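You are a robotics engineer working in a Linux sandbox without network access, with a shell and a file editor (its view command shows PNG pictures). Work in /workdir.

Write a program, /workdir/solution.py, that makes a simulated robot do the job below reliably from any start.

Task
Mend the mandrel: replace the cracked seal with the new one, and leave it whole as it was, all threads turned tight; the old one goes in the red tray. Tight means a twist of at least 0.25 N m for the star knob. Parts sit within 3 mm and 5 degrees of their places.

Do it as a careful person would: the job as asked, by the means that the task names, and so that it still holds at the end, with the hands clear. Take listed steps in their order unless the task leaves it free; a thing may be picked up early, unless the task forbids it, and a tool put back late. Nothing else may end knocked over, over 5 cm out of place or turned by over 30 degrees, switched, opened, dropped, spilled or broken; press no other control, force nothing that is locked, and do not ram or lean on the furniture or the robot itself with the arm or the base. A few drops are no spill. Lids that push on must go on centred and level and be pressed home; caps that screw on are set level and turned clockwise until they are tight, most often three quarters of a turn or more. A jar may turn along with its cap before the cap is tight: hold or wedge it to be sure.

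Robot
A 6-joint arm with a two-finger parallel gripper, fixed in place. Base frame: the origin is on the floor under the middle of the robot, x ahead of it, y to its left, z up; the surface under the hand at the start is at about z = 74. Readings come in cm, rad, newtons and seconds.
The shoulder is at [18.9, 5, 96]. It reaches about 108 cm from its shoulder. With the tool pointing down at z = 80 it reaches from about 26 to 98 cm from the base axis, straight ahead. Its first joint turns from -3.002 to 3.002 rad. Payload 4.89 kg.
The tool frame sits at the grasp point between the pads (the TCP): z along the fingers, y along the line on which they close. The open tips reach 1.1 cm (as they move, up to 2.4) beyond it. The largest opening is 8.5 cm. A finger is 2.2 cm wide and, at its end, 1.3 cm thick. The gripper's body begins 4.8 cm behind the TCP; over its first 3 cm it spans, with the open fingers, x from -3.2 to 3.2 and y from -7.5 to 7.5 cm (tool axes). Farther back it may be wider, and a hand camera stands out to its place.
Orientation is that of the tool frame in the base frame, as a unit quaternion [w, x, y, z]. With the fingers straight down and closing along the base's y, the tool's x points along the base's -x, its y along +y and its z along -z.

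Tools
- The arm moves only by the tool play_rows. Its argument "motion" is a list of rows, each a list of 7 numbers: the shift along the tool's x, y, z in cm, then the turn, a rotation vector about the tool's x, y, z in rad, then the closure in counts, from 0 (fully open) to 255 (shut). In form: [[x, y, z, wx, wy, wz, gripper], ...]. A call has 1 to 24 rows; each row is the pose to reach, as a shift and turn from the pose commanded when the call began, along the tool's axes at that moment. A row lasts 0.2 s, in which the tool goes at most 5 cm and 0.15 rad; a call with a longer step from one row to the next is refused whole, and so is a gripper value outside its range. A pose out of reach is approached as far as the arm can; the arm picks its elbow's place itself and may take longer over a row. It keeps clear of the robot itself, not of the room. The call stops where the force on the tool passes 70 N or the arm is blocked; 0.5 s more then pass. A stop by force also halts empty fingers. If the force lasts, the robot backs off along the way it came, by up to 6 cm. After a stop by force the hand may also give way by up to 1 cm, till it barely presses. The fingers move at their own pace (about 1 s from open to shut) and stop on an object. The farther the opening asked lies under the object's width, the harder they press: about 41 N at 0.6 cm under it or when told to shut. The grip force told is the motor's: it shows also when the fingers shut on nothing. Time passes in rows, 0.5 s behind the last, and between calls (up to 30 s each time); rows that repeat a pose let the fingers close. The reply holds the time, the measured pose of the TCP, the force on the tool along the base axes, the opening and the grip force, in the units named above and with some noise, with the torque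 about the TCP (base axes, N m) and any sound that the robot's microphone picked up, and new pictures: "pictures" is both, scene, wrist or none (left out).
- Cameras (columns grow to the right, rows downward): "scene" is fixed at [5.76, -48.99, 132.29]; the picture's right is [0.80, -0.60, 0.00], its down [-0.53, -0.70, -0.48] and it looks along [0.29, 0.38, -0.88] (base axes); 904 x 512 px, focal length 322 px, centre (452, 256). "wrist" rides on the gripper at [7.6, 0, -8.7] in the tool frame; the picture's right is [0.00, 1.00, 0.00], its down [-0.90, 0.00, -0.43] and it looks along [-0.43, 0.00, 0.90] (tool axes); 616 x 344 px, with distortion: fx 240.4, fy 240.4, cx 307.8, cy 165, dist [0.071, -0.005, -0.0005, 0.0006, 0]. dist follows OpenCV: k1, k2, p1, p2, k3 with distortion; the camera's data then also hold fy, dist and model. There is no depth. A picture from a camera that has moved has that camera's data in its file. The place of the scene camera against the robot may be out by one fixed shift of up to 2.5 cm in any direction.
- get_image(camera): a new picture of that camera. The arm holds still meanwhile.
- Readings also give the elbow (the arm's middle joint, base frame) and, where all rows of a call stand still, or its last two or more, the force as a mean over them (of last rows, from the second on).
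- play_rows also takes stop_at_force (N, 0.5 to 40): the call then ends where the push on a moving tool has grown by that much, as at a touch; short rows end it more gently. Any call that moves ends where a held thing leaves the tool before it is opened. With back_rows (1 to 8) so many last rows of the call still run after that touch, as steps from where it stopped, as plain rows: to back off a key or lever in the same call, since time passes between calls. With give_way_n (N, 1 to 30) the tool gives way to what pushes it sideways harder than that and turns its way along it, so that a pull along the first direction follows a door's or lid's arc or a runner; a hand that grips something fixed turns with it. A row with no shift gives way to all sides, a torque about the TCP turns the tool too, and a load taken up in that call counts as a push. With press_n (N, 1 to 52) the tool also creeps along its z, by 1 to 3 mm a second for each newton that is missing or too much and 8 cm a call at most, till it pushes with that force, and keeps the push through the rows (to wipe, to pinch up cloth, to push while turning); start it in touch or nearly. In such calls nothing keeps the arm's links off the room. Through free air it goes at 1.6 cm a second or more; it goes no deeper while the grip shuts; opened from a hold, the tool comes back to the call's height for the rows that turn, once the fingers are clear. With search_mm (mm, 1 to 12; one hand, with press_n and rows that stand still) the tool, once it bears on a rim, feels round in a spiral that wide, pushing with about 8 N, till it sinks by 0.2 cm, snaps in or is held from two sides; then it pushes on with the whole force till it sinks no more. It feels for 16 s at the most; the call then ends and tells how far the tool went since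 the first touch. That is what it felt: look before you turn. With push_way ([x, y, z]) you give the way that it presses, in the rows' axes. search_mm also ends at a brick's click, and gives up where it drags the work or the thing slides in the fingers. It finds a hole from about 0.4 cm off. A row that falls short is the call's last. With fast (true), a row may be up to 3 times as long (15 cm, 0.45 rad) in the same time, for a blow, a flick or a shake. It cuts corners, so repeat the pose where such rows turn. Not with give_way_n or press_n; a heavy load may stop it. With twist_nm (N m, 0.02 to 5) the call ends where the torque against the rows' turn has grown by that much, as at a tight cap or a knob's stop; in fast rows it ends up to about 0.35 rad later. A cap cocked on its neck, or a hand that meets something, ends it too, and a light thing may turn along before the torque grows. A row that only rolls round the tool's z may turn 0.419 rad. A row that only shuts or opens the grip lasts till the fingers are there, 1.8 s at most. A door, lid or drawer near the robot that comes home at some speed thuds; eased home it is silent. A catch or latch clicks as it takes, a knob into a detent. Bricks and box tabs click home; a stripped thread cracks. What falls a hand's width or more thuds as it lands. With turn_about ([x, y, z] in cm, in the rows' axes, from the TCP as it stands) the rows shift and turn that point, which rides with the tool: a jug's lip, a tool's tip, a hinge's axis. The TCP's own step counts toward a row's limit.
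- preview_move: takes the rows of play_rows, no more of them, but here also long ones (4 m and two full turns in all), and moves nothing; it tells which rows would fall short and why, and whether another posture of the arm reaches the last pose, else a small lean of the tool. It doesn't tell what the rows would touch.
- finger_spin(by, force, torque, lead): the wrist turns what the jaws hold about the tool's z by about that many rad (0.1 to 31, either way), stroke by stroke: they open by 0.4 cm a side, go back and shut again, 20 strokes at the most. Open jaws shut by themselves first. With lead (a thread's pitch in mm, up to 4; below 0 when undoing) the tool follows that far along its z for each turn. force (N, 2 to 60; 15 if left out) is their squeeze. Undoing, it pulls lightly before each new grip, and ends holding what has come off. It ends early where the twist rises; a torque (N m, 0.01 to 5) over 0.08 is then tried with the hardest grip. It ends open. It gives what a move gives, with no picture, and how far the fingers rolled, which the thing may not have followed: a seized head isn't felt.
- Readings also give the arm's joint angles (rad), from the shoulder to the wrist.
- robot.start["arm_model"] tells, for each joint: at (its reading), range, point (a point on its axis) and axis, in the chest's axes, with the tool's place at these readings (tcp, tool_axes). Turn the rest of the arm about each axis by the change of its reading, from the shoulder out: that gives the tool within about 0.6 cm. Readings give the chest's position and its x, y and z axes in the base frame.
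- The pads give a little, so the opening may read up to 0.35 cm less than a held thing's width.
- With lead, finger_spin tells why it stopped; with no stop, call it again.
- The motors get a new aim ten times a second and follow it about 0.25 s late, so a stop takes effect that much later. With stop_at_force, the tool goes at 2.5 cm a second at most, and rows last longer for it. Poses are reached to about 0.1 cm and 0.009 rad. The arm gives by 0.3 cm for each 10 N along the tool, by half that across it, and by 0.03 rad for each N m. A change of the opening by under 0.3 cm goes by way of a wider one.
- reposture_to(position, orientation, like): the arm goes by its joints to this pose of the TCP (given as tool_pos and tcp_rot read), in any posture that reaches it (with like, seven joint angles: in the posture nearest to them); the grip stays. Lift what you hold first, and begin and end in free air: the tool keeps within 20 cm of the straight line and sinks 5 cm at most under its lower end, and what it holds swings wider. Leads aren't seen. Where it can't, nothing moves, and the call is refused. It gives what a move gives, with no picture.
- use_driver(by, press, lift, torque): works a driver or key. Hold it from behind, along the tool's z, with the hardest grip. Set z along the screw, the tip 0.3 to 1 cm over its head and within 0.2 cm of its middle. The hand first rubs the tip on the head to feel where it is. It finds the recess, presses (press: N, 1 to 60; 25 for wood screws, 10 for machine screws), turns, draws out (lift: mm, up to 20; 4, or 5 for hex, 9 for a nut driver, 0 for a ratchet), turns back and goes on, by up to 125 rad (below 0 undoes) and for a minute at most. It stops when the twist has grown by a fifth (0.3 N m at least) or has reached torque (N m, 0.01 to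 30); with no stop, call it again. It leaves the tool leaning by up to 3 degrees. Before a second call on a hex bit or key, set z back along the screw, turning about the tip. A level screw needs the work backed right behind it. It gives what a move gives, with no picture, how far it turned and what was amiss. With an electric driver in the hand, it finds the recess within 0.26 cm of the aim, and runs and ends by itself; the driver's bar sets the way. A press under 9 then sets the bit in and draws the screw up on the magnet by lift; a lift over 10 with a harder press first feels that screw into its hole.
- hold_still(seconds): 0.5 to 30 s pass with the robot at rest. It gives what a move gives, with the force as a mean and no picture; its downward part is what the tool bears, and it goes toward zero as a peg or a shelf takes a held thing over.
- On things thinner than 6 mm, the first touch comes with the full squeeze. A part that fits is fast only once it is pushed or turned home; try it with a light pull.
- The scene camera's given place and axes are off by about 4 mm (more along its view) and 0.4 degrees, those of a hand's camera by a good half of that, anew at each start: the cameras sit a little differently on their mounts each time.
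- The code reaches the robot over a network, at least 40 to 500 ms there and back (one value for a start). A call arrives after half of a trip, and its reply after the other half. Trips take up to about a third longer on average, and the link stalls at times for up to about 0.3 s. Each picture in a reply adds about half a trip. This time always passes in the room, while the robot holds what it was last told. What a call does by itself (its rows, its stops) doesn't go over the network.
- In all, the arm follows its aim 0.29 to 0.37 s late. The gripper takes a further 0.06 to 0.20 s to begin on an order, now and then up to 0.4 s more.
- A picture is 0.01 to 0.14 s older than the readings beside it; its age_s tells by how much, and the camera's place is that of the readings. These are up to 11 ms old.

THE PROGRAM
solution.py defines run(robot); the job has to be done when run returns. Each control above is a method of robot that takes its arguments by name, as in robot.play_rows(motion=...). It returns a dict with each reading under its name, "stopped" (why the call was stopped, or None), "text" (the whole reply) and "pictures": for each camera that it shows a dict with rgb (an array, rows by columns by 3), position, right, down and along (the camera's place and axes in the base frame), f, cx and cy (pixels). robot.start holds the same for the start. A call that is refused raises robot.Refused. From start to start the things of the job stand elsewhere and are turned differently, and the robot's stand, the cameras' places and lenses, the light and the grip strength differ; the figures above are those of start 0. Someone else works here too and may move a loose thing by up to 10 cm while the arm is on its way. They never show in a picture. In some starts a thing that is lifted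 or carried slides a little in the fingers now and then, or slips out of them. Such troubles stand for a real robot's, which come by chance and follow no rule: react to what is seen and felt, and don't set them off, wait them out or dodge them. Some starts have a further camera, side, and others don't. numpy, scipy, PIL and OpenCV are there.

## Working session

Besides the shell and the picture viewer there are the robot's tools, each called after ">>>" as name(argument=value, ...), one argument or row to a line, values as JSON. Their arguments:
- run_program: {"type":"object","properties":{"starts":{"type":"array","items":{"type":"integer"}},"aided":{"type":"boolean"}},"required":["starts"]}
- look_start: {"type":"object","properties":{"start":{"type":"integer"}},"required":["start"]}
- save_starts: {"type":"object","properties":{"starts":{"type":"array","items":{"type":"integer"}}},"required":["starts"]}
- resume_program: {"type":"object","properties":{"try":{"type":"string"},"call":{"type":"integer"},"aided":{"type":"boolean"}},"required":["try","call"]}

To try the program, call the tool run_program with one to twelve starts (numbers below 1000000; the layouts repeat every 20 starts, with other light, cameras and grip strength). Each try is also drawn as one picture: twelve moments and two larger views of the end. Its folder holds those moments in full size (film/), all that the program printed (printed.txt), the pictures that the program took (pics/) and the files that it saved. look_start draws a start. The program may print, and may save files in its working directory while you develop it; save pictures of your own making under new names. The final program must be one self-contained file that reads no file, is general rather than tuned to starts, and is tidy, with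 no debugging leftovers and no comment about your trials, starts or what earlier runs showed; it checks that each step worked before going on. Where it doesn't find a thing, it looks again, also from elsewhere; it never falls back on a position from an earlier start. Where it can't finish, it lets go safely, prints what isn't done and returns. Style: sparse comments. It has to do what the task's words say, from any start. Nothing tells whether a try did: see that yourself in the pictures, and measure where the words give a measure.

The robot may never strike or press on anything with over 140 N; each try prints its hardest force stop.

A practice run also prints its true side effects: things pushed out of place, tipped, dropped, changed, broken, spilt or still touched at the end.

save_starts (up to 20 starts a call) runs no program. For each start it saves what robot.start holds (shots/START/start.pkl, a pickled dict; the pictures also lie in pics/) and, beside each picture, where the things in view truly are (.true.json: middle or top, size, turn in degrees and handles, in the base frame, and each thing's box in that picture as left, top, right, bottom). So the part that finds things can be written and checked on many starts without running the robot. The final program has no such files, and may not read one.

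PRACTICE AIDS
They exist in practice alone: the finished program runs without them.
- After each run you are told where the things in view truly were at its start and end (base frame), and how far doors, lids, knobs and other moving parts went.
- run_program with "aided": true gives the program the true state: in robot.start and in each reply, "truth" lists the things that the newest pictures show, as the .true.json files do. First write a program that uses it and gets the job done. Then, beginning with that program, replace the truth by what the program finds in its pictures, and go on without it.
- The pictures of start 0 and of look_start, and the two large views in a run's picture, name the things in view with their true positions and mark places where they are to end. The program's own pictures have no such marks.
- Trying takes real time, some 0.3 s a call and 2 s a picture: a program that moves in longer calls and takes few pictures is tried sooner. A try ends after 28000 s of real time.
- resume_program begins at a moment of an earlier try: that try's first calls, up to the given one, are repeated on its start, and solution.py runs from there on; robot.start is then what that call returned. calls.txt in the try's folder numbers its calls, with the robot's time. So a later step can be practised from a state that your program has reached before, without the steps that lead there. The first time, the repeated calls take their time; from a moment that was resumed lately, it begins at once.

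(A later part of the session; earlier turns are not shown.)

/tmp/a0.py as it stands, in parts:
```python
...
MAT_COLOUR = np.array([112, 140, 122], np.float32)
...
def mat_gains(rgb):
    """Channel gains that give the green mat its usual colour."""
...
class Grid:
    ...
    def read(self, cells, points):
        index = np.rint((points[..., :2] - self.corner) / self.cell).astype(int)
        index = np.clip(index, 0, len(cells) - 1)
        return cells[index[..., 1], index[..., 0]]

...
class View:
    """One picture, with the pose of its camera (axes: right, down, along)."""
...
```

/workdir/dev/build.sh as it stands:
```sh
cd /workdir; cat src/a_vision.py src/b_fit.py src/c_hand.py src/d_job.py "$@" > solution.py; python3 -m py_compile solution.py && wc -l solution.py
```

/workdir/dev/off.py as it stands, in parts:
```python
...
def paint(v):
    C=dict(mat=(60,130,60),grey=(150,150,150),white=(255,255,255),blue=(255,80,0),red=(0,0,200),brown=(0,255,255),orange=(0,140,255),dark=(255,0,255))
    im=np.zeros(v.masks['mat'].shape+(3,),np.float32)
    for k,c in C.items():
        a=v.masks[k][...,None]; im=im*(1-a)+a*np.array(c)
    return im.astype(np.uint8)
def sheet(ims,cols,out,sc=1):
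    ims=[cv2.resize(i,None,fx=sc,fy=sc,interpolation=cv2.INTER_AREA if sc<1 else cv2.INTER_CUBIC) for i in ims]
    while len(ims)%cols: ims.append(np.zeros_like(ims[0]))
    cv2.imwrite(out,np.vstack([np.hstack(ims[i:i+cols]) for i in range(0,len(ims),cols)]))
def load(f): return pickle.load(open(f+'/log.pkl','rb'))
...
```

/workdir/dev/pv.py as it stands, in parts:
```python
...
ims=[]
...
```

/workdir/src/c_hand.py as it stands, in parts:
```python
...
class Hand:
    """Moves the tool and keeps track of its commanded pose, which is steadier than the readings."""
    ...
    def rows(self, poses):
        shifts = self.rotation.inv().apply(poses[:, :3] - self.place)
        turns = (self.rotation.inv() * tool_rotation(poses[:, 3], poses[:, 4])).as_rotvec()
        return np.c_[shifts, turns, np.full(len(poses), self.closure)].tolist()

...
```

>>> run_program(
  starts=[108,109,115,119,121,123,124,125,127,130,131,132],
  aided=true,
)

```text
start 108: the program ran to its end; ended at 934 s after 348 calls; force stops 0; side effects: none; picture: runs/022_start108/film.png
truly, at the start (base frame, cm): new seal middle [61.4, -49.7, 74.9], turned 6.0 degrees; star knob middle [50.0, -51.0, 80.9], turned 180.0 degrees; cracked seal middle [50.0, -51.0, 78.3], turned 180.0 degrees; red tray top [34.6, -49.6, 74.4], turned 176.0 degrees; ball valve lever middle [15.6, -86.5, 78.8], turned to 0.0 degrees (shut 90.0, open 0.0); tray middle [34.6, -49.6, 75.7], turned 176.0 degrees; brass coupling middle [4.0, -84.0, 75.4], turned 150.0 degrees; ball valve middle [17.0, -86.0, 76.2], turned -160.0 degrees
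truly, at the end (base frame, cm): new seal middle [50.0, -51.0, 78.3], turned 21.0 degrees; star knob middle [50.0, -51.0, 80.9], turned 23.0 degrees; cracked seal middle [34.8, -49.7, 75.3], turned -177.0 degrees; red tray top [34.6, -49.6, 74.4], turned 176.0 degrees; tray middle [34.6, -49.6, 75.7], turned 176.0 degrees; leaflet middle [62.5, -88.5, 87.3], turned 177.0 degrees
truly, parts that move: ball valve lever turns from 90 (shut) to 0 (open) degrees: 0 at the start, 0 to 0 on the way, 0 at the end
The star knob slipped out of the fingers; looking for it.

start 109: the program ran to its end; ended at 851 s after 289 calls; force stops 0; side effects: none; picture: runs/022_start109/film.png
truly, at the start (base frame, cm): new seal middle [53.9, -57.4, 74.9], turned -86.0 degrees; star knob middle [35.0, -51.0, 80.9], turned -180.0 degrees; cracked seal middle [35.0, -51.0, 78.3], turned -180.0 degrees; red tray top [17.7, -54.7, 74.4], turned -162.0 degrees
truly, at the end (base frame, cm): new seal middle [35.0, -51.0, 78.3], turned -85.0 degrees; star knob middle [35.0, -51.0, 80.9], turned -150.0 degrees; cracked seal middle [18.2, -54.4, 75.3], turned -162.0 degrees; red tray top [17.7, -54.7, 74.4], turned -162.0 degrees; tray middle [17.7, -54.7, 75.7], turned -162.0 degrees; leaflet middle [51.1, -88.6, 87.3], turned -176.0 degrees
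truly, parts that move: ball valve lever turns from 90 (shut) to 0 (open) degrees: 0 at the start, 0 to 0 on the way, 0 at the end

start 115: the program ran to its end; ended at 838 s after 288 calls; force stops 0; side effects: none; picture: runs/022_start115/film.png
truly, at the start (base frame, cm): new seal middle [68.9, -37.7, 74.9], turned -142.0 degrees; star knob middle [50.0, -46.0, 80.9], turned -180.0 degrees; cracked seal middle [50.0, -46.0, 78.3], turned -180.0 degrees; red tray top [32.6, -56.9, 74.4], turned 176.0 degrees
truly, at the end (base frame, cm): new seal middle [50.0, -46.0, 78.3], turned -145.0 degrees; star knob middle [50.0, -46.0, 80.9], turned 44.0 degrees; cracked seal middle [32.9, -56.7, 75.3], turned -180.0 degrees; red tray top [32.5, -57.0, 74.4], turned 176.0 degrees; tray middle [32.5, -57.0, 75.7], turned 176.0 degrees; leaflet middle [81.0, -68.0, 87.3], turned 167.0 degrees
truly, parts that move: ball valve lever turns from 90 (shut) to 0 (open) degrees: 0 at the start, 0 to 0 on the way, 0 at the end

start 119: the program ran to its end; ended at 848 s after 291 calls; force stops 0; side effects: none; picture: runs/022_start119/film.png
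truly, at the start (base frame, cm): new seal middle [46.6, -54.3, 74.9], turned -145.0 degrees; star knob middle [35.0, -51.0, 80.9], turned -180.0 degrees; cracked seal middle [35.0, -51.0, 78.3], turned -180.0 degrees; red tray top [12.6, -52.7, 74.4], turned 152.0 degrees; tray middle [12.6, -52.7, 75.7], turned 152.0 degrees
truly, at the end (base frame, cm): new seal middle [35.0, -51.0, 78.3], turned -145.0 degrees; star knob middle [35.0, -51.0, 80.9], turned -152.0 degrees; cracked seal middle [12.5, -52.9, 75.3], turned 151.0 degrees; red tray top [12.6, -52.7, 74.4], turned 152.0 degrees; tray middle [12.6, -52.7, 75.7], turned 152.0 degrees; leaflet middle [51.3, -82.7, 87.3], turned -177.0 degrees
truly, parts that move: ball valve lever turns from 90 (shut) to 0 (open) degrees: 0 at the start, 0 to 0 on the way, 0 at the end

start 121: the program ran to its end; ended at 190 s after 463 calls; force stops 0; side effects: none; picture: runs/022_start121/film.png
truly, at the start (base frame, cm): new seal middle [39.4, -73.6, 74.9], turned -117.0 degrees; star knob middle [35.0, -56.0, 80.9], turned 180.0 degrees; cracked seal middle [35.0, -56.0, 78.3], turned 180.0 degrees; red tray top [14.2, -67.0, 74.4], turned -179.0 degrees; brass coupling middle [-11.0, -89.0, 75.4], turned 150.0 degrees; ball valve lever middle [0.6, -91.5, 78.8], turned to 0.0 degrees (shut 90.0, open 0.0)
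truly, at the end (base frame, cm): new seal middle [39.4, -73.6, 74.9], turned -117.0 degrees; star knob middle [35.0, -56.0, 80.9], turned 180.0 degrees; cracked seal middle [35.0, -56.0, 78.3], turned 180.0 degrees; red tray top [14.2, -67.0, 74.4], turned -179.0 degrees; brass coupling middle [-11.0, -89.0, 75.4], turned 150.0 degrees; ball valve lever middle [0.6, -91.5, 78.8], turned to 0.0 degrees (shut 90.0, open 0.0)
truly, parts that move: ball valve lever turns from 90 (shut) to 0 (open) degrees: 0 at the start, 0 to 0 on the way, 0 at the end
Stopped: the mandrel was not found. Not done: find the mandrel; take the star knob off; put the cracked seal in the red tray; fit the new seal; screw the star knob on tight; check that the cracked seal is still in the tray; check the mandrel.

start 123: the program ran to its end; ended at 849 s after 307 calls; force stops 0; side effects: none; picture: runs/022_start123/film.png
truly, at the start (base frame, cm): new seal middle [52.0, -54.8, 74.9], turned 129.0 degrees; star knob middle [40.0, -46.0, 80.9], turned 180.0 degrees; cracked seal middle [40.0, -46.0, 78.3], turned 180.0 degrees; red tray top [22.2, -47.5, 74.4], turned 162.0 degrees
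truly, at the end (base frame, cm): new seal middle [40.0, -46.0, 78.3], turned 124.0 degrees; star knob middle [40.0, -46.0, 80.9], turned -137.0 degrees; cracked seal middle [22.1, -47.6, 75.3], turned 161.0 degrees; red tray top [22.2, -47.5, 74.4], turned 162.0 degrees; tray middle [22.2, -47.5, 75.7], turned 162.0 degrees; leaflet middle [64.5, -74.7, 87.3], turned 169.0 degrees
truly, parts that move: ball valve lever turns from 90 (shut) to 0 (open) degrees: 0 at the start, 0 to 0 on the way, 0 at the end
The new seal slipped out of the fingers; looking for it.

start 124: the program ran to its end; ended at 812 s after 307 calls; force stops 0; side effects: none; picture: runs/022_start124/film.png
truly, at the start (base frame, cm): new seal middle [59.1, -49.7, 74.9], turned 83.0 degrees; star knob middle [45.0, -51.0, 80.9], turned -180.0 degrees; cracked seal middle [45.0, -51.0, 78.3], turned -180.0 degrees; red tray top [26.8, -45.5, 74.4], turned 148.0 degrees; tray middle [26.8, -45.5, 75.7], turned 148.0 degrees; ball valve lever middle [10.6, -86.5, 78.8], turned to 0.0 degrees (shut 90.0, open 0.0); ball valve middle [12.0, -86.0, 76.2], turned -160.0 degrees; brass coupling middle [-1.0, -84.0, 75.4], turned 150.0 degrees
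truly, at the end (base frame, cm): new seal middle [45.0, -51.0, 78.3], turned 79.0 degrees; star knob middle [45.0, -51.0, 80.9], turned -90.0 degrees; cracked seal middle [26.9, -45.4, 75.3], turned 148.0 degrees; red tray top [26.8, -45.5, 74.4], turned 148.0 degrees; tray middle [26.8, -45.5, 75.7], turned 148.0 degrees; leaflet middle [57.5, -86.7, 87.3], turned 173.0 degrees
truly, parts that move: ball valve lever turns from 90 (shut) to 0 (open) degrees: 0 at the start, 0 to 0 on the way, 0 at the end
The new seal slipped out of the fingers; looking for it.

start 125: the program ran to its end; ended at 847 s after 283 calls; force stops 0; side effects: none; picture: runs/022_start125/film.png
truly, at the start (base frame, cm): new seal middle [63.2, -54.0, 74.9], turned 85.0 degrees; star knob middle [50.0, -51.0, 80.9], turned -180.0 degrees; cracked seal middle [50.0, -51.0, 78.3], turned -180.0 degrees; red tray top [32.1, -41.5, 74.4], turned -164.0 degrees; tray middle [32.1, -41.5, 75.7], turned -164.0 degrees
truly, at the end (base frame, cm): new seal middle [50.0, -50.9, 78.3], turned 85.0 degrees; star knob middle [50.0, -51.0, 80.9], turned 31.0 degrees; cracked seal middle [32.0, -41.4, 75.3], turned -164.0 degrees; red tray top [32.1, -41.5, 74.4], turned -164.0 degrees; tray middle [32.1, -41.5, 75.7], turned -164.0 degrees; leaflet middle [71.2, -80.9, 87.3], turned -175.0 degrees
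truly, parts that move: ball valve lever turns from 90 (shut) to 0 (open) degrees: 0 at the start, 0 to 0 on the way, 0 at the end

start 127: the program ran to its end; ended at 880 s after 308 calls; force stops 0; side effects: none; picture: runs/022_start127/film.png
truly, at the start (base frame, cm): new seal middle [58.6, -64.8, 74.9], turned 119.0 degrees; star knob middle [40.0, -56.0, 80.9], turned 180.0 degrees; cracked seal middle [40.0, -56.0, 78.3], turned 180.0 degrees; red tray top [21.3, -62.3, 74.4], turned 169.0 degrees
truly, at the end (base frame, cm): new seal middle [40.0, -56.0, 78.3], turned 123.0 degrees; star knob middle [40.0, -56.0, 80.9], turned -76.0 degrees; cracked seal middle [22.1, -62.0, 75.3], turned 168.0 degrees; red tray top [21.3, -62.3, 74.4], turned 169.0 degrees; tray middle [21.3, -62.3, 75.7], turned 169.0 degrees; leaflet middle [59.0, -85.4, 87.3], turned 173.0 degrees
truly, parts that move: ball valve lever turns from 90 (shut) to 0 (open) degrees: 0 at the start, 0 to 0 on the way, 0 at the end
The new seal slipped out of the fingers; looking for it.

start 130: the program ran to its end; ended at 826 s after 289 calls; force stops 0; side effects: none; picture: runs/022_start130/film.png
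truly, at the start (base frame, cm): new seal middle [35.6, -32.8, 74.9], turned 123.0 degrees; star knob middle [45.0, -46.0, 80.9], turned -180.0 degrees; cracked seal middle [45.0, -46.0, 78.3], turned -180.0 degrees; red tray top [23.4, -52.8, 74.4], turned 172.0 degrees; tray middle [23.4, -52.8, 75.7], turned 172.0 degrees; ball valve lever middle [10.6, -81.5, 78.8], turned to 0.0 degrees (shut 90.0, open 0.0); ball valve middle [12.0, -81.0, 76.2], turned -160.0 degrees; brass coupling middle [-1.0, -79.0, 75.4], turned 150.0 degrees
truly, at the end (base frame, cm): new seal middle [45.0, -46.0, 78.3], turned 124.0 degrees; star knob middle [45.0, -46.0, 80.9], turned 20.0 degrees; cracked seal middle [23.4, -52.7, 75.3], turned 172.0 degrees; red tray top [23.4, -52.8, 74.4], turned 172.0 degrees; tray middle [23.4, -52.8, 75.7], turned 172.0 degrees; leaflet middle [72.7, -63.6, 87.3], turned -162.0 degrees
truly, parts that move: ball valve lever turns from 90 (shut) to 0 (open) degrees: 0 at the start, 0 to 0 on the way, 0 at the end

start 131: the program ran to its end; ended at 778 s after 290 calls; force stops 0; side effects: none; picture: runs/022_start131/film.png
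truly, at the start (base frame, cm): new seal middle [55.7, -62.7, 74.9], turned 122.0 degrees; star knob middle [40.0, -56.0, 80.9], turned -180.0 degrees; cracked seal middle [40.0, -56.0, 78.3], turned -180.0 degrees; red tray top [20.7, -55.6, 74.4], turned -152.0 degrees
truly, at the end (base frame, cm): new seal middle [40.0, -56.0, 78.3], turned 123.0 degrees; star knob middle [40.0, -56.0, 80.9], turned -151.0 degrees; cracked seal middle [20.7, -55.7, 75.3], turned -152.0 degrees; red tray top [20.7, -55.6, 74.4], turned -152.0 degrees; tray middle [20.7, -55.6, 75.7], turned -152.0 degrees; leaflet middle [52.6, -90.6, 87.3], turned 174.0 degrees
truly, parts that move: ball valve lever turns from 90 (shut) to 0 (open) degrees: 0 at the start, 0 to 0 on the way, 0 at the end

start 132: the program ran to its end; ended at 779 s after 293 calls; force stops 0; side effects: none; picture: runs/022_start132/film.png
truly, at the start (base frame, cm): new seal middle [38.3, -46.3, 74.9], turned -38.0 degrees; star knob middle [30.0, -56.0, 80.9], turned -180.0 degrees; cracked seal middle [30.0, -56.0, 78.3], turned -180.0 degrees; red tray top [6.6, -62.9, 74.4], turned -164.0 degrees; tray middle [6.6, -62.9, 75.7], turned -164.0 degrees
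truly, at the end (base frame, cm): new seal middle [30.0, -56.0, 78.3], turned -34.0 degrees; star knob middle [30.0, -56.0, 80.9], turned -91.0 degrees; cracked seal middle [6.8, -62.7, 75.3], turned -163.0 degrees; red tray top [6.6, -62.9, 74.4], turned -164.0 degrees; tray middle [6.6, -62.9, 75.7], turned -164.0 degrees; leaflet middle [48.5, -84.1, 87.3], turned -177.0 degrees
truly, parts that move: ball valve lever turns from 90 (shut) to 0 (open) degrees: 0 at the start, 0 to 0 on the way, 0 at the end
```

```bash
cd /workdir && grep -v "preview\|\['" runs/022_start121/log.txt | cut -c1-200 | head -40; cat dev/pv.py; python3 - <<'E'
exec(open('/workdir/dev/off.py').read())
V=pickle.load(open('runs/022_start121/views.pkl','rb')); ims=[]
for v in V[:6]:
    g=mat_gains(v['picture']['rgb']); print(v['n'],MAT_COLOUR/g)
    view=View(v['picture'],g,v['position'],Rotation.from_matrix(v['rotation']))
    ims+=[v['picture']['rgb'][...,::-1].copy(),paint(view)]
sheet(ims[:8],2,'dev/b.png')
E
```

```text
1 _run_code.find_mandrel.move t 1.1 p [-22.49, -74.18, 111.32] yaw 180 lean 0 F [0.21, -0.15, -0.15] Mz 0.0 w 8.5
28 find_mandrel.look.travel t 11.5 p [-22.36, -74.29, 111.37] yaw 180 lean 0 F [-1.2, 0.3, 0.5] Mz 0.01 w 8.5 out of reach, approached as far as the arm can: row 2 (row 2: the arm would meet the robot
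29 find_mandrel.look.move t 13.0 p [-22.36, -74.28, 111.37] yaw 180 lean 0 F [0.31, 0.21, -0.05] Mz 0.02 w 8.5
  # plate_pose [ 34.4 -57.4] -> None cpu 0.1
55 find_mandrel.look.travel t 22.5 p [-22.36, -74.29, 111.37] yaw 180 lean 0 F [-0.4, -0.2, 0.5] Mz 0.01 w 8.5 out of reach, approached as far as the arm can: row 2 (row 2: the arm would meet the robo
56 find_mandrel.look.move t 24.0 p [-22.36, -74.28, 111.37] yaw 180 lean 0 F [0.04, -0.2, 0.24] Mz 0.02 w 8.5
  # plate_pose [ 33.2  -56.65] -> None cpu 0.1
82 find_mandrel.look.travel t 33.1 p [-22.36, -74.28, 111.37] yaw 180 lean 0 F [0.2, 0.2, -0.1] Mz 0.0 w 8.5 out of reach, approached as far as the arm can: row 2 (row 2: the arm would meet the robot'
83 find_mandrel.look.move t 34.5 p [-22.36, -74.29, 111.37] yaw 180 lean 0 F [-0.05, -0.23, -0.13] Mz -0.01 w 8.5
  # plate_pose [ 40.76 -89.82] -> None cpu 0.1
109 plate_guesses.look.travel t 44.0 p [-22.36, -74.28, 111.37] yaw 180 lean 0 F [-0.2, -0.1, 0.0] Mz -0.01 w 8.5 out of reach, approached as far as the arm can: row 2 (row 2: the arm would meet the r
110 plate_guesses.look.move t 45.5 p [-22.36, -74.29, 111.37] yaw 180 lean 0 F [0.16, 0.0, -0.06] Mz 0.04 w 8.5
136 find_mandrel.look.travel t 54.9 p [-22.36, -74.28, 111.37] yaw 180 lean 0 F [-0.5, -0.4, -0.1] Mz -0.01 w 8.5 out of reach, approached as far as the arm can: row 2 (row 2: the arm would meet the r
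137 find_mandrel.look.move t 56.4 p [-22.36, -74.28, 111.37] yaw 180 lean 0 F [-0.04, 0.19, 0.04] Mz 0.02 w 8.5
  # plate_pose [ 33.5 -56.8] -> None cpu 0.1
163 plate_guesses.look.travel t 65.9 p [-22.36, -74.28, 111.37] yaw 180 lean 0 F [0.5, 0.1, -0.2] Mz 0.02 w 8.5 out of reach, approached as far as the arm can: row 2 (row 2: the arm would meet the rob
164 plate_guesses.look.move t 67.2 p [-22.36, -74.29, 111.37] yaw 180 lean 0 F [-0.08, 0.01, 0.07] Mz -0.03 w 8.5
190 find_mandrel.look.travel t 76.9 p [-22.36, -74.28, 111.37] yaw 180 lean 0 F [-0.2, -0.6, 0.2] Mz -0.03 w 8.5 out of reach, approached as far as the arm can: row 2 (row 2: the arm would meet the ro
191 find_mandrel.look.move t 78.4 p [-22.36, -74.29, 111.37] yaw 180 lean 0 F [0.01, -0.07, 0.06] Mz 0.01 w 8.5
  # plate_pose [ 33.5 -56.8] -> None cpu 0.1
217 plate_guesses.look.travel t 88.1 p [-22.36, -74.29, 111.37] yaw 180 lean 0 F [0.4, -0.1, -0.2] Mz 0.01 w 8.5 out of reach, approached as far as the arm can: row 2 (row 2: the arm would meet the ro
218 plate_guesses.look.move t 89.6 p [-22.36, -74.29, 111.37] yaw 180 lean 0 F [-0.35, -0.06, 0.03] Mz -0.01 w 8.5
244 find_mandrel.look.travel t 98.9 p [-22.36, -74.29, 111.37] yaw 180 lean 0 F [0.6, 0.4, 0.2] Mz 0.04 w 8.5 out of reach, approached as far as the arm can: row 2 (row 2: the arm would meet the robot
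245 find_mandrel.look.move t 100.4 p [-22.36, -74.28, 111.37] yaw 180 lean 0 F [-0.05, -0.02, -0.23] Mz 0.0 w 8.5
  # plate_pose [ 33.5 -56.8] -> None cpu 0.1
271 plate_guesses.look.travel t 109.8 p [-22.36, -74.28, 111.37] yaw 180 lean 0 F [-0.6, 0.4, 0.2] Mz 0.0 w 8.5 out of reach, approached as far as the arm can: row 2 (row 2: the arm would meet the rob
272 plate_guesses.look.move t 111.2 p [-22.36, -74.29, 111.37] yaw 180 lean 0 F [0.05, -0.03, -0.18] Mz 0.03 w 8.5
298 find_mandrel.look.travel t 120.8 p [-22.36, -74.28, 111.37] yaw 180 lean 0 F [-0.6, 0.0, 0.4] Mz 0.0 w 8.5 out of reach, approached as far as the arm can: row 2 (row 2: the arm would meet the robo
299 find_mandrel.look.move t 122.3 p [-22.36, -74.28, 111.37] yaw 180 lean 0 F [0.15, 0.2, -0.22] Mz 0.01 w 8.5
  # plate_pose [ 33.5 -56.8] -> None cpu 0.1
325 plate_guesses.look.travel t 131.6 p [-22.36, -74.28, 111.37] yaw 180 lean 0 F [0.1, -0.7, 0.1] Mz 0.03 w 8.5 out of reach, approached as far as the arm can: row 2 (row 2: the arm would meet the ro
326 plate_guesses.look.move t 133.1 p [-22.36, -74.29, 111.37] yaw 180 lean 0 F [0.09, -0.13, -0.15] Mz 0.01 w 8.5
352 find_mandrel.look.travel t 142.6 p [-22.36, -74.28, 111.37] yaw 180 lean 0 F [0.4, -0.6, 0.2] Mz 0.01 w 8.5 out of reach, approached as far as the arm can: row 2 (row 2: the arm would meet the rob
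353 find_mandrel.look.move t 144.1 p [-22.36, -74.28, 111.37] yaw 180 lean 0 F [0.06, -0.13, -0.06] Mz 0.02 w 8.5
  # plate_pose [ 33.5 -56.8] -> None cpu 0.1
379 plate_guesses.look.travel t 153.5 p [-22.36, -74.29, 111.37] yaw 180 lean 0 F [-0.1, 0.2, -0.1] Mz -0.04 w 8.5 out of reach, approached as far as the arm can: row 2 (row 2: the arm would meet the 
380 plate_guesses.look.move t 154.9 p [-22.36, -74.29, 111.37] yaw 180 lean 0 F [0.16, 0.08, 0.09] Mz -0.03 w 8.5
406 find_mandrel.look.travel t 164.4 p [-22.36, -74.29, 111.37] yaw 180 lean 0 F [0.3, -0.1, 0.9] Mz 0.02 w 8.5 out of reach, approached as far as the arm can: row 2 (row 2: the arm would meet the rob
407 find_mandrel.look.move t 165.9 p [-22.36, -74.28, 111.37] yaw 180 lean 0 F [-0.08, -0.03, -0.17] Mz 0.03 w 8.5
  # plate_pose [ 33.5 -56.8] -> None cpu 0.1
exec(open('dev/t4.py').read().split("if __name__")[0])
ims=[]
for arg in sys.argv[1:]:
    f,ns=arg.split(':'); R=rec('runs/'+f)
    for n in ns.split(','):
        r=[r for r in R if r['n']==int(n)][0]; im=np.ascontiguousarray(r['picture']['rgb'][...,::-1]); cv2.putText(im,f[4:]+':'+n,(5,18),0,0.6,(0,255,255),2); ims.append(im)
sheet(ims,min(3,len(ims)),'dev/b.png',0.8)
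29 [123. 157. 128.]
56 [132. 168. 138.]
83 [125. 160. 130.]
110 [135. 173. 141.]
137 [133. 170. 139.]
164 [121. 155. 126.]
```

View /workdir/dev/b.png

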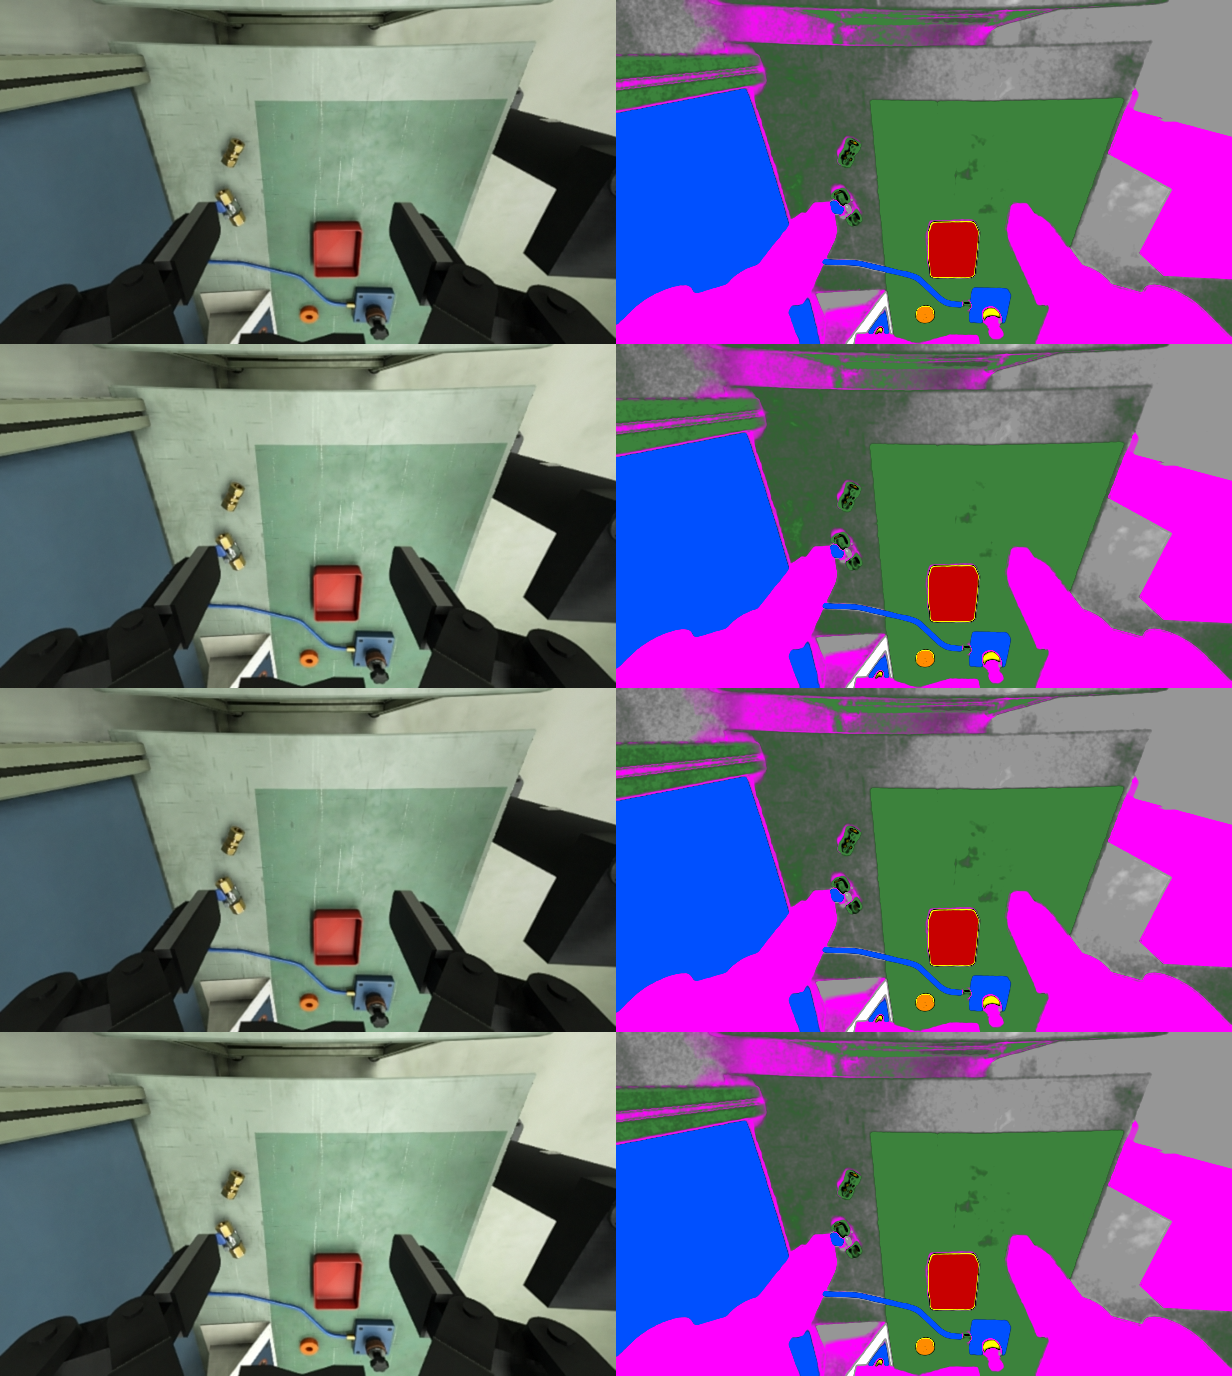

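```bash
cd /workdir && sed -n '2,4p;27,29p' runs/022_start121/log.txt | cut -c1-520; python3 - <<'E'
import pickle,numpy as np
np.set_printoptions(precision=2,suppress=True,linewidth=200)
for s in [*range(20),*range(100,160)]:
    r=pickle.load(open(f'/workdir/shots/{s}/start.pkl','rb'))
    print(s,np.array(r['tool_pos']),np.array(r['tcp_rot']),np.array(r['joint angles']),np.array(r['elbow']).round(0))
E
```

```text
3 ['find_mandrel', 'look', 'reaches'] would fall short: row 1 (row 1: the arm would meet the robot's body; short by 59.5 cm and 0.0 rad; another pos
4 ['find_mandrel', 'look', 'reaches'] would fall short: row 1 (row 1: the arm would meet the robot's body; short by 59.1 cm and 0.0 rad; another pos
5 ['find_mandrel', 'look', 'reaches'] would fall short: row 1 (row 1: the arm would meet the robot's body; short by 58.8 cm and 0.0 rad; another pos
28 find_mandrel.look.travel t 11.5 p [-22.36, -74.29, 111.37] yaw 180 lean 0 F [-1.2, 0.3, 0.5] Mz 0.01 w 8.5 out of reach, approached as far as the arm can: row 2 (row 2: the arm would meet the robot's body; short by 3.3 cm and 0.07 rad)
29 find_mandrel.look.move t 13.0 p [-22.36, -74.28, 111.37] yaw 180 lean 0 F [0.31, 0.21, -0.05] Mz 0.02 w 8.5
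  # plate_pose [ 34.4 -57.4] -> None cpu 0.1
0 [ 34.94 -37.25 106.01] [0. 0. 1. 0.] [-1.2  -0.07  0.    1.85  1.78  1.57 -1.2 ] [  5.   3. 138.]
1 [ 21.01 -49.81 109.88] [0. 0. 1. 0.] [-1.54  0.03  0.    1.65  1.68  1.57 -1.54] [  6.  -1. 139.]
2 [  9.54 -49.27 107.53] [-0.  0.  1.  0.] [-1.77 -0.02  0.    1.77  1.74  1.57 -1.77] [  7.   1. 138.]
3 [ 40.33 -36.   101.53] [0. 0. 1. 0.] [-1.08  0.02  0.    1.88  1.9   1.57 -1.08] [  7.  -0. 139.]
4 [ 11.09 -51.3  107.71] [-0.  0.  1.  0.] [-1.74  0.03  0.    1.71  1.74  1.57 -1.74] [  7.  -2. 139.]
5 [ 10.6  -42.36 105.29] [0. 0. 1. 0.] [-1.78 -0.19  0.    1.97  1.78  1.57 -1.78] [  8.   7. 138.]
6 [ 41.37 -13.7  101.49] [-0.  0.  1.  0.] [-0.73 -0.29  0.    2.14  1.86  1.57 -0.73] [ -3.   9. 137.]
7 [ 38.83 -36.74 101.3 ] [0. 0. 1. 0.] [-1.12  0.01  0.    1.9   1.91  1.57 -1.12] [  7.   0. 138.]
8 [ 36.41 -46.77 106.52] [0. 0. 1. 0.] [-1.24  0.13  0.    1.63  1.76  1.57 -1.24] [  9.  -5. 138.]
9 [ 62.18 -13.53 101.46] [ 0. -0.  1. -0.] [-0.47  0.21  0.    1.67  1.88  1.57 -0.47] [ 14.  -3. 138.]
10 [ 51.39 -29.3  108.79] [ 0.  0.  1. -0.] [-0.82  0.08  0.    1.63  1.71  1.57 -0.82] [  9.  -2. 138.]
11 [ 41.5  -17.91 106.15] [ 0.  0.  1. -0.] [-0.81 -0.27  0.    2.    1.74  1.57 -0.81] [ -1.   9. 137.]
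12 [  0.88 -55.96 110.92] [0. 0. 1. 0.] [-1.9   0.13  0.    1.52  1.65  1.57 -1.9 ] [  5.  -5. 138.]
13 [ 43.44 -39.62 108.73] [ 0. -0.  1.  0.] [-1.06  0.09  0.    1.61  1.71  1.57 -1.06] [  9.  -3. 138.]
14 [ 26.53 -36.35 104.47] [ 0.  0.  1. -0.] [-1.39 -0.21  0.    2.01  1.8   1.57 -1.39] [  5.   9. 137.]
15 [  7.53 -51.58 110.48] [0. 0. 1. 0.] [-1.8   0.02  0.    1.65  1.67  1.57 -1.8 ] [  7.  -1. 139.]
16 [ 35.6  -39.52 107.96] [0. 0. 1. 0.] [-1.2  -0.03  0.    1.76  1.73  1.57 -1.2 ] [  6.   1. 139.]
17 [ 47.62 -11.87 102.69] [0. 0. 1. 0.] [-0.59 -0.15  0.    2.01  1.86  1.57 -0.59] [  1.   4. 138.]
18 [ 18.96 -39.06 109.58] [ 0. -0.  1. -0.] [-1.58 -0.24  0.    1.9   1.66  1.57 -1.58] [  7.  10. 137.]
19 [ 35.95 -27.97 102.27] [0. 0. 1. 0.] [-1.08 -0.21  0.    2.06  1.85  1.57 -1.08] [  2.   8. 138.]
100 [ 37.49 -24.06 103.17] [0. 0. 1. 0.] [-1.   -0.26  0.    2.08  1.82  1.57 -1.  ] [  1.   9. 137.]
101 [ 56.17 -24.21 110.96] [ 0.  0.  1. -0.] [-0.69  0.12  0.    1.53  1.65  1.57 -0.69] [ 10.  -2. 138.]
102 [ 33.54 -32.65 108.65] [ 0.  0.  1. -0.] [-1.19 -0.2   0.    1.89  1.69  1.57 -1.19] [  4.   8. 138.]
103 [ 33.33 -39.54 109.97] [0. 0. 1. 0.] [-1.25 -0.07  0.    1.75  1.68  1.57 -1.25] [  6.   3. 138.]
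104 [ 27.03 -35.13 108.02] [0. 0. 1. 0.] [-1.36 -0.24  0.    1.94  1.7   1.57 -1.36] [  5.  10. 137.]
105 [  4.16 -61.32 107.16] [-0.  0.  1.  0.] [-1.82  0.27  0.    1.45  1.71  1.57 -1.82] [  4. -11. 137.]
106 [ 17.82 -51.76 105.22] [ 0. -0.  1.  0.] [-1.6   0.07  0.    1.73  1.8   1.57 -1.6 ] [  7.  -3. 138.]
107 [ 28.87 -54.71 101.65] [-0.  0.  1.  0.] [-1.4   0.25  0.    1.62  1.86  1.57 -1.4 ] [  8. -10. 137.]
108 [ 10.67 -58.59 110.88] [ 0.  0.  1. -0.] [-1.72  0.19  0.    1.45  1.64  1.57 -1.72] [  6.  -8. 138.]
109 [ 50.28 -11.61 105.05] [0. 0. 1. 0.] [-0.55 -0.1   0.    1.91  1.81  1.57 -0.55] [  3.   3. 138.]
110 [ -3.04 -56.03 107.98] [ 0.  0.  1. -0.] [-1.97  0.15  0.    1.57  1.72  1.57 -1.97] [  4.  -6. 138.]
111 [ 42.31 -15.57 103.03] [0. 0. 1. 0.] [-0.75 -0.26  0.    2.08  1.83  1.57 -0.75] [ -1.   8. 137.]
112 [ 47.33 -26.83 110.91] [0. 0. 1. 0.] [-0.85 -0.04  0.    1.7   1.66  1.57 -0.85] [  5.   2. 138.]
113 [ 43.84 -20.96 110.43] [-0.  0.  1.  0.] [-0.82 -0.19  0.    1.84  1.65  1.57 -0.82] [  1.   6. 138.]
114 [  9.95 -46.5  102.8 ] [ 0. -0.  1.  0.] [-1.78 -0.07  0.    1.93  1.87  1.57 -1.78] [  7.   2. 138.]
115 [ 49.59  -1.76 101.79] [0. 0. 1. 0.] [-0.35 -0.14  0.    2.02  1.88  1.57 -0.35] [  1.   2. 138.]
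116 [-11.29 -76.75  98.27] [ 0. -0.  1.  0.] [-1.96  0.74  0.    0.96  1.7   1.57 -1.96] [ -4. -26. 127.]
117 [ 22.72 -58.4  100.53] [0. 0. 1. 0.] [-1.51  0.28  0.    1.6   1.88  1.57 -1.51] [  7. -12. 137.]
118 [ 28.13 -49.18 100.59] [0. 0. 1. 0.] [-1.4   0.13  0.    1.79  1.92  1.57 -1.4 ] [  8.  -5. 138.]
119 [ 23.13 -40.76 102.5 ] [0. 0. 1. 0.] [-1.48 -0.13  0.    2.    1.87  1.57 -1.48] [  6.   5. 138.]
120 [ 36.31 -48.66 100.77] [0. 0. 1. 0.] [-1.25  0.2   0.    1.7   1.9   1.57 -1.25] [  9.  -8. 138.]
121 [-22.5  -74.18 111.32] [0. 0. 1. 0.] [-2.11  0.8   0.    0.52  1.32  1.57 -2.11] [ -9. -27. 126.]
122 [ 46.35 -38.78 107.97] [ 0. -0.  1.  0.] [-1.01  0.13  0.    1.59  1.72  1.57 -1.01] [  9.  -5. 138.]
123 [ 48.59 -21.7  100.64] [-0.  0.  1.  0.] [-0.75 -0.02  0.    1.94  1.93  1.57 -0.75] [  6.   1. 138.]
124 [ 14.9  -53.08 101.07] [ 0. -0.  1.  0.] [-1.66  0.12  0.    1.79  1.91  1.57 -1.66] [  6.  -5. 138.]
125 [ 17.65 -43.17 105.67] [-0.  0.  1.  0.] [-1.61 -0.14  0.    1.92  1.78  1.57 -1.61] [  7.   6. 138.]
126 [ 39.23 -50.31 108.41] [ 0.  0.  1. -0.] [-1.21  0.23  0.    1.46  1.69  1.57 -1.21] [ 10.  -9. 137.]
127 [ 55.42 -21.93 101.95] [0. 0. 1. 0.] [-0.67  0.12  0.    1.76  1.89  1.57 -0.67] [ 10.  -3. 138.]
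128 [ 47.47  -3.8  101.36] [ 0. -0.  1.  0.] [-0.42 -0.18  0.    2.07  1.89  1.57 -0.42] [ -1.   4. 138.]
129 [ 10.55 -59.24 103.95] [0. 0. 1. 0.] [-1.72  0.23  0.    1.57  1.81  1.57 -1.72] [  5. -10. 137.]
130 [ 21.87 -57.77 107.25] [-0.  0.  1.  0.] [-1.53  0.23  0.    1.5   1.72  1.57 -1.53] [  7.  -9. 138.]
131 [ 54.11 -34.75 104.34] [-0.  0.  1.  0.] [-0.85  0.23  0.    1.57  1.8   1.57 -0.85] [ 13.  -7. 137.]
132 [  9.4  -54.85 107.99] [0. 0. 1. 0.] [-1.76  0.11  0.    1.62  1.73  1.57 -1.76] [  6.  -5. 138.]
133 [ 44.41 -34.41 108.35] [0. 0. 1. 0.] [-0.99  0.02  0.    1.7   1.72  1.57 -0.99] [  7.  -1. 139.]
134 [ 40.37 -39.98 102.95] [0. 0. 1. 0.] [-1.12  0.08  0.    1.78  1.86  1.57 -1.12] [  8.  -2. 138.]
135 [ 22.11 -45.06 103.17] [0. 0. 1. 0.] [-1.51 -0.04  0.    1.9   1.85  1.57 -1.51] [  7.   2. 139.]
136 [ 12.13 -47.42 105.56] [0. 0. 1. 0.] [-1.73 -0.05  0.    1.85  1.8   1.57 -1.73] [  7.   2. 138.]
137 [ 18.3  -39.36 106.74] [ 0. -0.  1. -0.] [-1.6  -0.23  0.    1.97  1.74  1.57 -1.6 ] [  7.  10. 137.]
138 [ 15.16 -50.64 103.33] [ 0. -0.  1.  0.] [-1.66  0.05  0.    1.81  1.85  1.57 -1.66] [  7.  -2. 138.]
139 [-12.34 -76.67  98.31] [-0.  0.  1.  0.] [-1.98  0.74  0.    0.95  1.7   1.57 -1.98] [ -5. -27. 128.]
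140 [ 51.99 -24.75 105.92] [0. 0. 1. 0.] [-0.75  0.05  0.    1.73  1.79  1.57 -0.75] [  8.  -1. 139.]
141 [ 34.91 -26.38 103.78] [0. 0. 1. 0.] [-1.09 -0.28  0.    2.08  1.8   1.57 -1.09] [  2.  10. 137.]
142 [ 25.61 -37.82 110.28] [-0.  0.  1.  0.] [-1.41 -0.21  0.    1.86  1.65  1.57 -1.41] [  5.   9. 137.]
143 [ 14.05 -51.83 105.74] [ 0. -0.  1.  0.] [-1.67  0.06  0.    1.73  1.79  1.57 -1.67] [  7.  -3. 138.]
144 [ 50.03 -36.27 101.91] [ 0. -0.  1.  0.] [-0.93  0.19  0.    1.68  1.87  1.57 -0.93] [ 11.  -6. 138.]
145 [ 53.44  -0.13 108.73] [0. 0. 1. 0.] [-0.29 -0.08  0.    1.79  1.71  1.57 -0.29] [  3.   2. 139.]
146 [ 34.49 -44.93 108.73] [0. 0. 1. 0.] [-1.26  0.06  0.    1.65  1.71  1.57 -1.26] [  7.  -3. 138.]
147 [ 22.02 -42.27 110.05] [0. 0. 1. 0.] [-1.51 -0.14  0.    1.8   1.67  1.57 -1.51] [  6.   6. 138.]
148 [ 55.74  -5.58 108.57] [0. 0. 1. 0.] [-0.38 -0.01  0.    1.73  1.72  1.57 -0.38] [  6.   1. 139.]
149 [ 16.82 -49.75 110.51] [ 0.  0.  1. -0.] [-1.62  0.    0.    1.67  1.67  1.57 -1.62] [  7.  -0. 138.]
150 [ 10.95 -58.88 105.97] [ 0. -0.  1.  0.] [-1.72  0.21  0.    1.54  1.76  1.57 -1.72] [  5.  -9. 137.]
151 [ 55.14 -22.71 102.6 ] [-0.  0.  1.  0.] [-0.68  0.12  0.    1.75  1.87  1.57 -0.68] [ 10.  -2. 138.]
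152 [ 38.56 -34.35 103.93] [0. 0. 1. 0.] [-1.1  -0.06  0.    1.89  1.84  1.57 -1.1 ] [  5.   3. 138.]
153 [ -1.57 -56.   109.05] [ 0.  0.  1. -0.] [-1.94  0.14  0.    1.55  1.69  1.57 -1.94] [  5.  -6. 138.]
154 [  3.74 -63.09 106.11] [0. 0. 1. 0.] [-1.82  0.31  0.    1.42  1.73  1.57 -1.82] [  3. -12. 137.]
155 [ 22.27 -52.4  108.27] [0. 0. 1. 0.] [-1.51  0.1   0.    1.62  1.72  1.57 -1.51] [  7.  -4. 138.]
156 [ 31.11 -43.15 106.99] [0. 0. 1. 0.] [-1.32 -0.01  0.    1.77  1.76  1.57 -1.32] [  7.   1. 138.]
157 [ 49.22 -22.38 108.2 ] [ 0.  0.  1. -0.] [-0.75 -0.04  0.    1.77  1.73  1.57 -0.75] [  5.   2. 139.]
158 [ 26.45 -58.83 104.75] [0. 0. 1. 0.] [-1.45  0.3   0.    1.47  1.77  1.57 -1.45] [  8. -12. 137.]
159 [-14.98 -76.14 104.33] [0. 0. 1. 0.] [-2.01  0.74  0.    0.81  1.54  1.57 -2.01] [ -6. -26. 128.]
```

View /workdir/runs/022_start121/film.png

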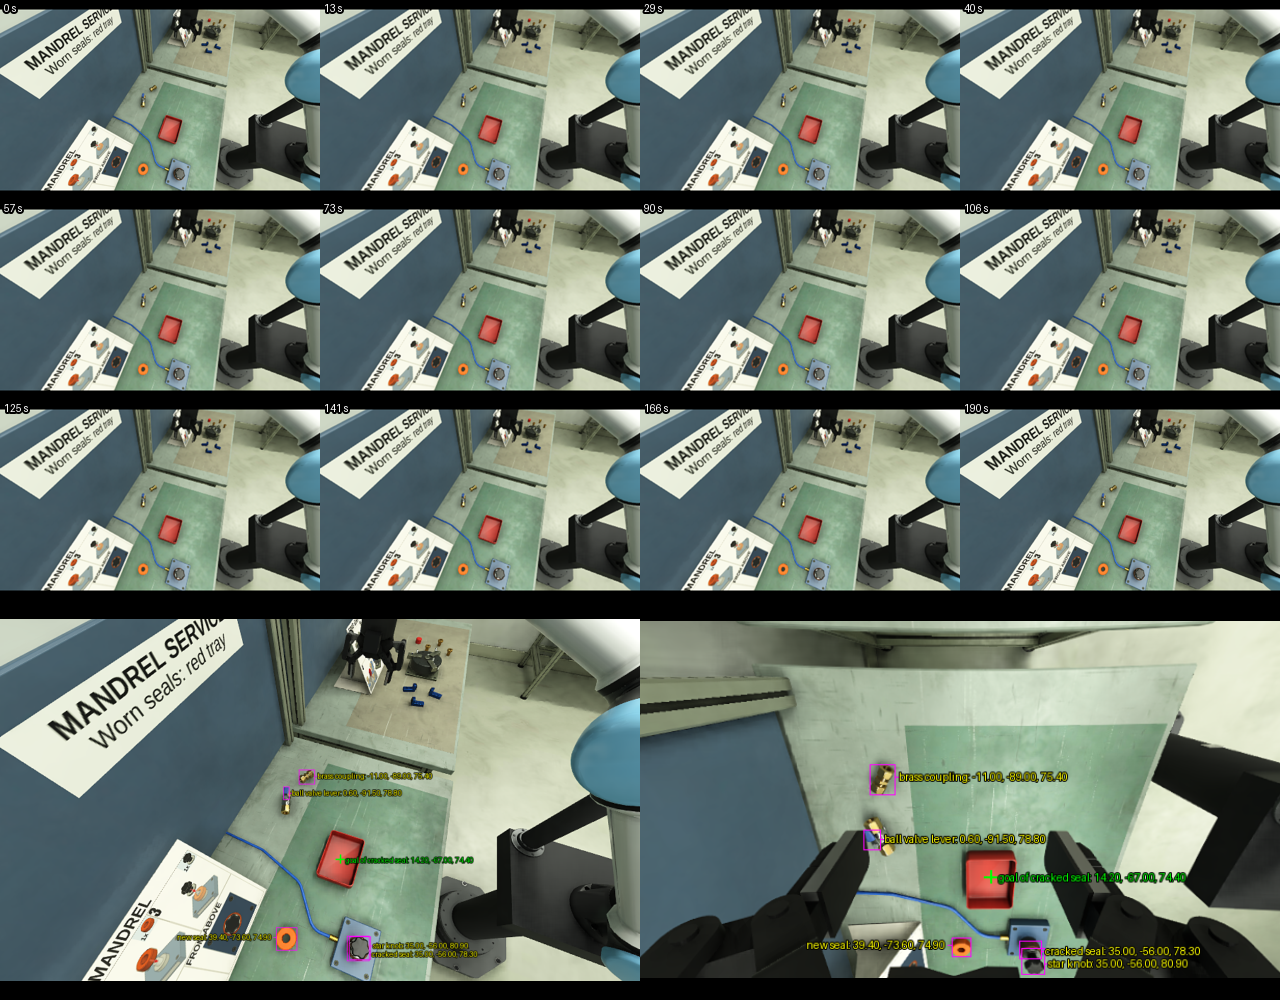

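```bash
cd /workdir && python3 - <<'E'
import pickle,numpy as np
np.set_printoptions(precision=1,suppress=True,linewidth=200)
out=[]
for s in [*range(20),*range(100,160)]:
    r=pickle.load(open(f'/workdir/shots/{s}/start.pkl','rb'))
    out.append(f"{s}{np.array(r['pictures']['scene']['position']).round(0).astype(int)}{'S' if 'side' in r['pictures'] else ''}")
print(' '.join(out))
r=pickle.load(open(f'/workdir/shots/121/start.pkl','rb')); print(r['arm_model']); print(r['text'][:1500])
E
cat > dev/probe.py <<'E'

def run(robot):
    hand = Hand(robot); p = hand.pose
    for name, d in [('+x',[4,0,0]),('-x',[-4,0,0]),('+y',[0,4,0]),('-y',[0,-4,0]),('+z',[0,0,4]),('-z',[0,0,-4]),('-z12',[0,0,-12]),('far+x',[30,0,0]),('far+x-y',[30,-8,0]),('far+y',[0,30,0]),('goal',[56,17,-7])]:
        print(name, robot.preview_move(motion=hand.rows(np.array([p + [*d,0,0]])))['text'][:420])
    for dy in (-1,-0.3,0.3):
        print('yaw',dy, robot.preview_move(motion=hand.rows(np.array([p + [0,0,0,dy,0]])))['text'][:420])
    try:
        r = robot.reposture_to(position=[30,-52,108], orientation=[0,0,1,0]); print(r['text'][:700])
    except robot.Refused as e: print('refused', e)
E
sh dev/build.sh dev/probe.py
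```

```text
0[  6 -49 132] 1[ 39 -50 132] 2[ 22 -64 132] 3[ 22 -49 132] 4[ 39 -64 132] 5[ 40 -64 148] 6[  7 -50 149] 7[ 39  64 149] 8[ 22 -65 148] 9[ 40 -64 132] 10[ 42  64 133] 11[ 21  48 134] 12[ 38 -50 132] 13[ 41 -65 132] 14[  6 -66 149] 15[ 40 -64 148] 16[ 23 -64 132] 17[ 39 -49 148] 18[  6 -64 132] 19[  6 -65 148] 100[ 23 -64 148] 101[ 22 -64 148] 102[ 39 -50 132] 103[  7 -50 133] 104[ 39 -50 132] 105[ 40 -64 148] 106[  6 -64 132] 107[ 41  49 149] 108[ 39 -65 148] 109[ 22 -63 133] 110[ 38 -65 148] 111[ 23 -49 132] 112[ 39  63 149] 113[ 23 -64 148] 114[  7 -64 133] 115[  7 -51 133] 116[ 22 -50 148] 117[ 39 -49 132] 118[ 39 -65 148] 119[ 40 -64 132] 120[  4 -64 148] 121[ 39 -65 148] 122[ 22 -64 148] 123[  5 -49 148] 124[ 39 -64 132] 125[ 41  48 133] 126[ 40  47 150] 127[ 23 -64 132] 128[ 41 -50 148] 129[ 39 -51 132] 130[ 40 -50 132] 131[ 40 -49 132] 132[ 38 -50 132] 133[ 23 -65 148] 134[  6 -64 132] 135[ 40 -64 132] 136[ 39 -50 132] 137[ 40 -66 148] 138[ 39 -64 132] 139[ 39 -66 132] 140[ 22 -63 133] 141[  6 -65 148] 142[  5 -49 132] 143[ 39 -64 132] 144[  6 -49 133] 145[ 41 -63 133] 146[  7 -50 133] 147[ 40 -64 148] 148[ 24  49 133] 149[ 39 -65 148] 150[ 39 -50 132] 151[ 39  48 150] 152[  5 -64 148] 153[ 39 -51 148] 154[ 40 -51 148] 155[ 39 -64 132] 156[  5 -64 148] 157[ 23 -50 148] 158[ 39  48 134] 159[ 39 -64 148]
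1181 solution.pyTraceback (most recent call last):
  File "<stdin>", line 8, in <module>
KeyError: 'arm_model'
```

>>> run_program(
  starts=[121],
  aided=true,
)

```text
start 121: the program ran to its end; ended at 7 s after 15 calls; force stops 0; side effects: none; picture: runs/023_start121/film.png
truly, at the start (base frame, cm): new seal middle [39.4, -73.6, 74.9], turned -117.0 degrees; star knob middle [35.0, -56.0, 80.9], turned 180.0 degrees; cracked seal middle [35.0, -56.0, 78.3], turned 180.0 degrees; red tray top [14.2, -67.0, 74.4], turned -179.0 degrees; brass coupling middle [-11.0, -89.0, 75.4], turned 150.0 degrees; ball valve lever middle [0.6, -91.5, 78.8], turned to 0.0 degrees (shut 90.0, open 0.0)
truly, at the end (base frame, cm): new seal middle [39.4, -73.6, 74.9], turned -117.0 degrees; star knob middle [35.0, -56.0, 80.9], turned 180.0 degrees; cracked seal middle [35.0, -56.0, 78.3], turned 180.0 degrees; red tray top [14.2, -67.0, 74.4], turned -179.0 degrees; tray middle [14.2, -67.0, 75.7], turned -179.0 degrees
truly, parts that move: ball valve lever turns from 90 (shut) to 0 (open) degrees: 0 at the start, 0 to 0 on the way, 0 at the end
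+x would fall short: row 1 (row 1: the arm would meet the robot's body; short by 3.2 cm and 0.0 rad; no clear posture reaches the last pose from here; it does with the tool turned by [0.0, 0.262, 0.0] rad about the base axes)
-x every row is in reach
+y would fall short: row 1 (row 1: the arm would meet the robot's body; short by 3.9 cm and 0.0 rad; no clear posture reaches the last pose from here)
-y would fall short: row 1 (row 1: joint 3 at its end (1 is at the shoulder); short by 0.6 cm and 0.0 rad; no clear posture reaches the last pose from here)
+z every row is in reach
-z would fall short: row 1 (row 1: the arm would meet the robot's body; short by 3.5 cm and 0.0 rad; no clear posture reaches the last pose from here; it does with the tool turned by [0.0, 0.524, 0.0] rad about the base axes)
-z12 would fall short: row 1 (row 1: the arm would meet the robot's body; short by 11.5 cm and 0.0 rad; no clear posture reaches the last pose from here; it does with the tool turned by [0.0, 0.524, 0.0] rad about the base axes)
far+x would fall short: row 1 (row 1: the arm would meet the robot's body; short by 29.2 cm and 0.0 rad; another posture of the arm reaches the last pose)
far+x-y every row is in reach
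far+y would fall short: row 1 (row 1: the arm would meet the robot's body; short by 29.9 cm and 0.0 rad; another posture of the arm reaches the last pose)
goal would fall short: row 1 (row 1: the arm would meet the robot's body; short by 58.8 cm and 0.0 rad; another posture of the arm reaches the last pose)
yaw -1 every row is in reach
yaw -0.3 every row is in reach
yaw 0.3 every row is in reach
time_s: 7.0
tool_pos: [30.06, -51.98, 107.96]
tcp_rot: [0.0, 0.0, 1.0, 0.0]
wrist_force: [0.6, -0.5, -0.4]
ft_torque: [-0.03, 0.0, 0.0]
grip_width: 8.5
grip_force: 0.0
joint angles: [-1.374, 0.162, 0.0, 1.557, 1.719, 1.571, -1.374]
elbow: [8.03, -6.72, 138.1]
chest position: [-0.07, 0.01, 96.0]
chest axes: [[1.0, 0.0002, 0.0], [-0.0002, 1.0, 0.0], [0.0, 0.0, 1.0]]
```

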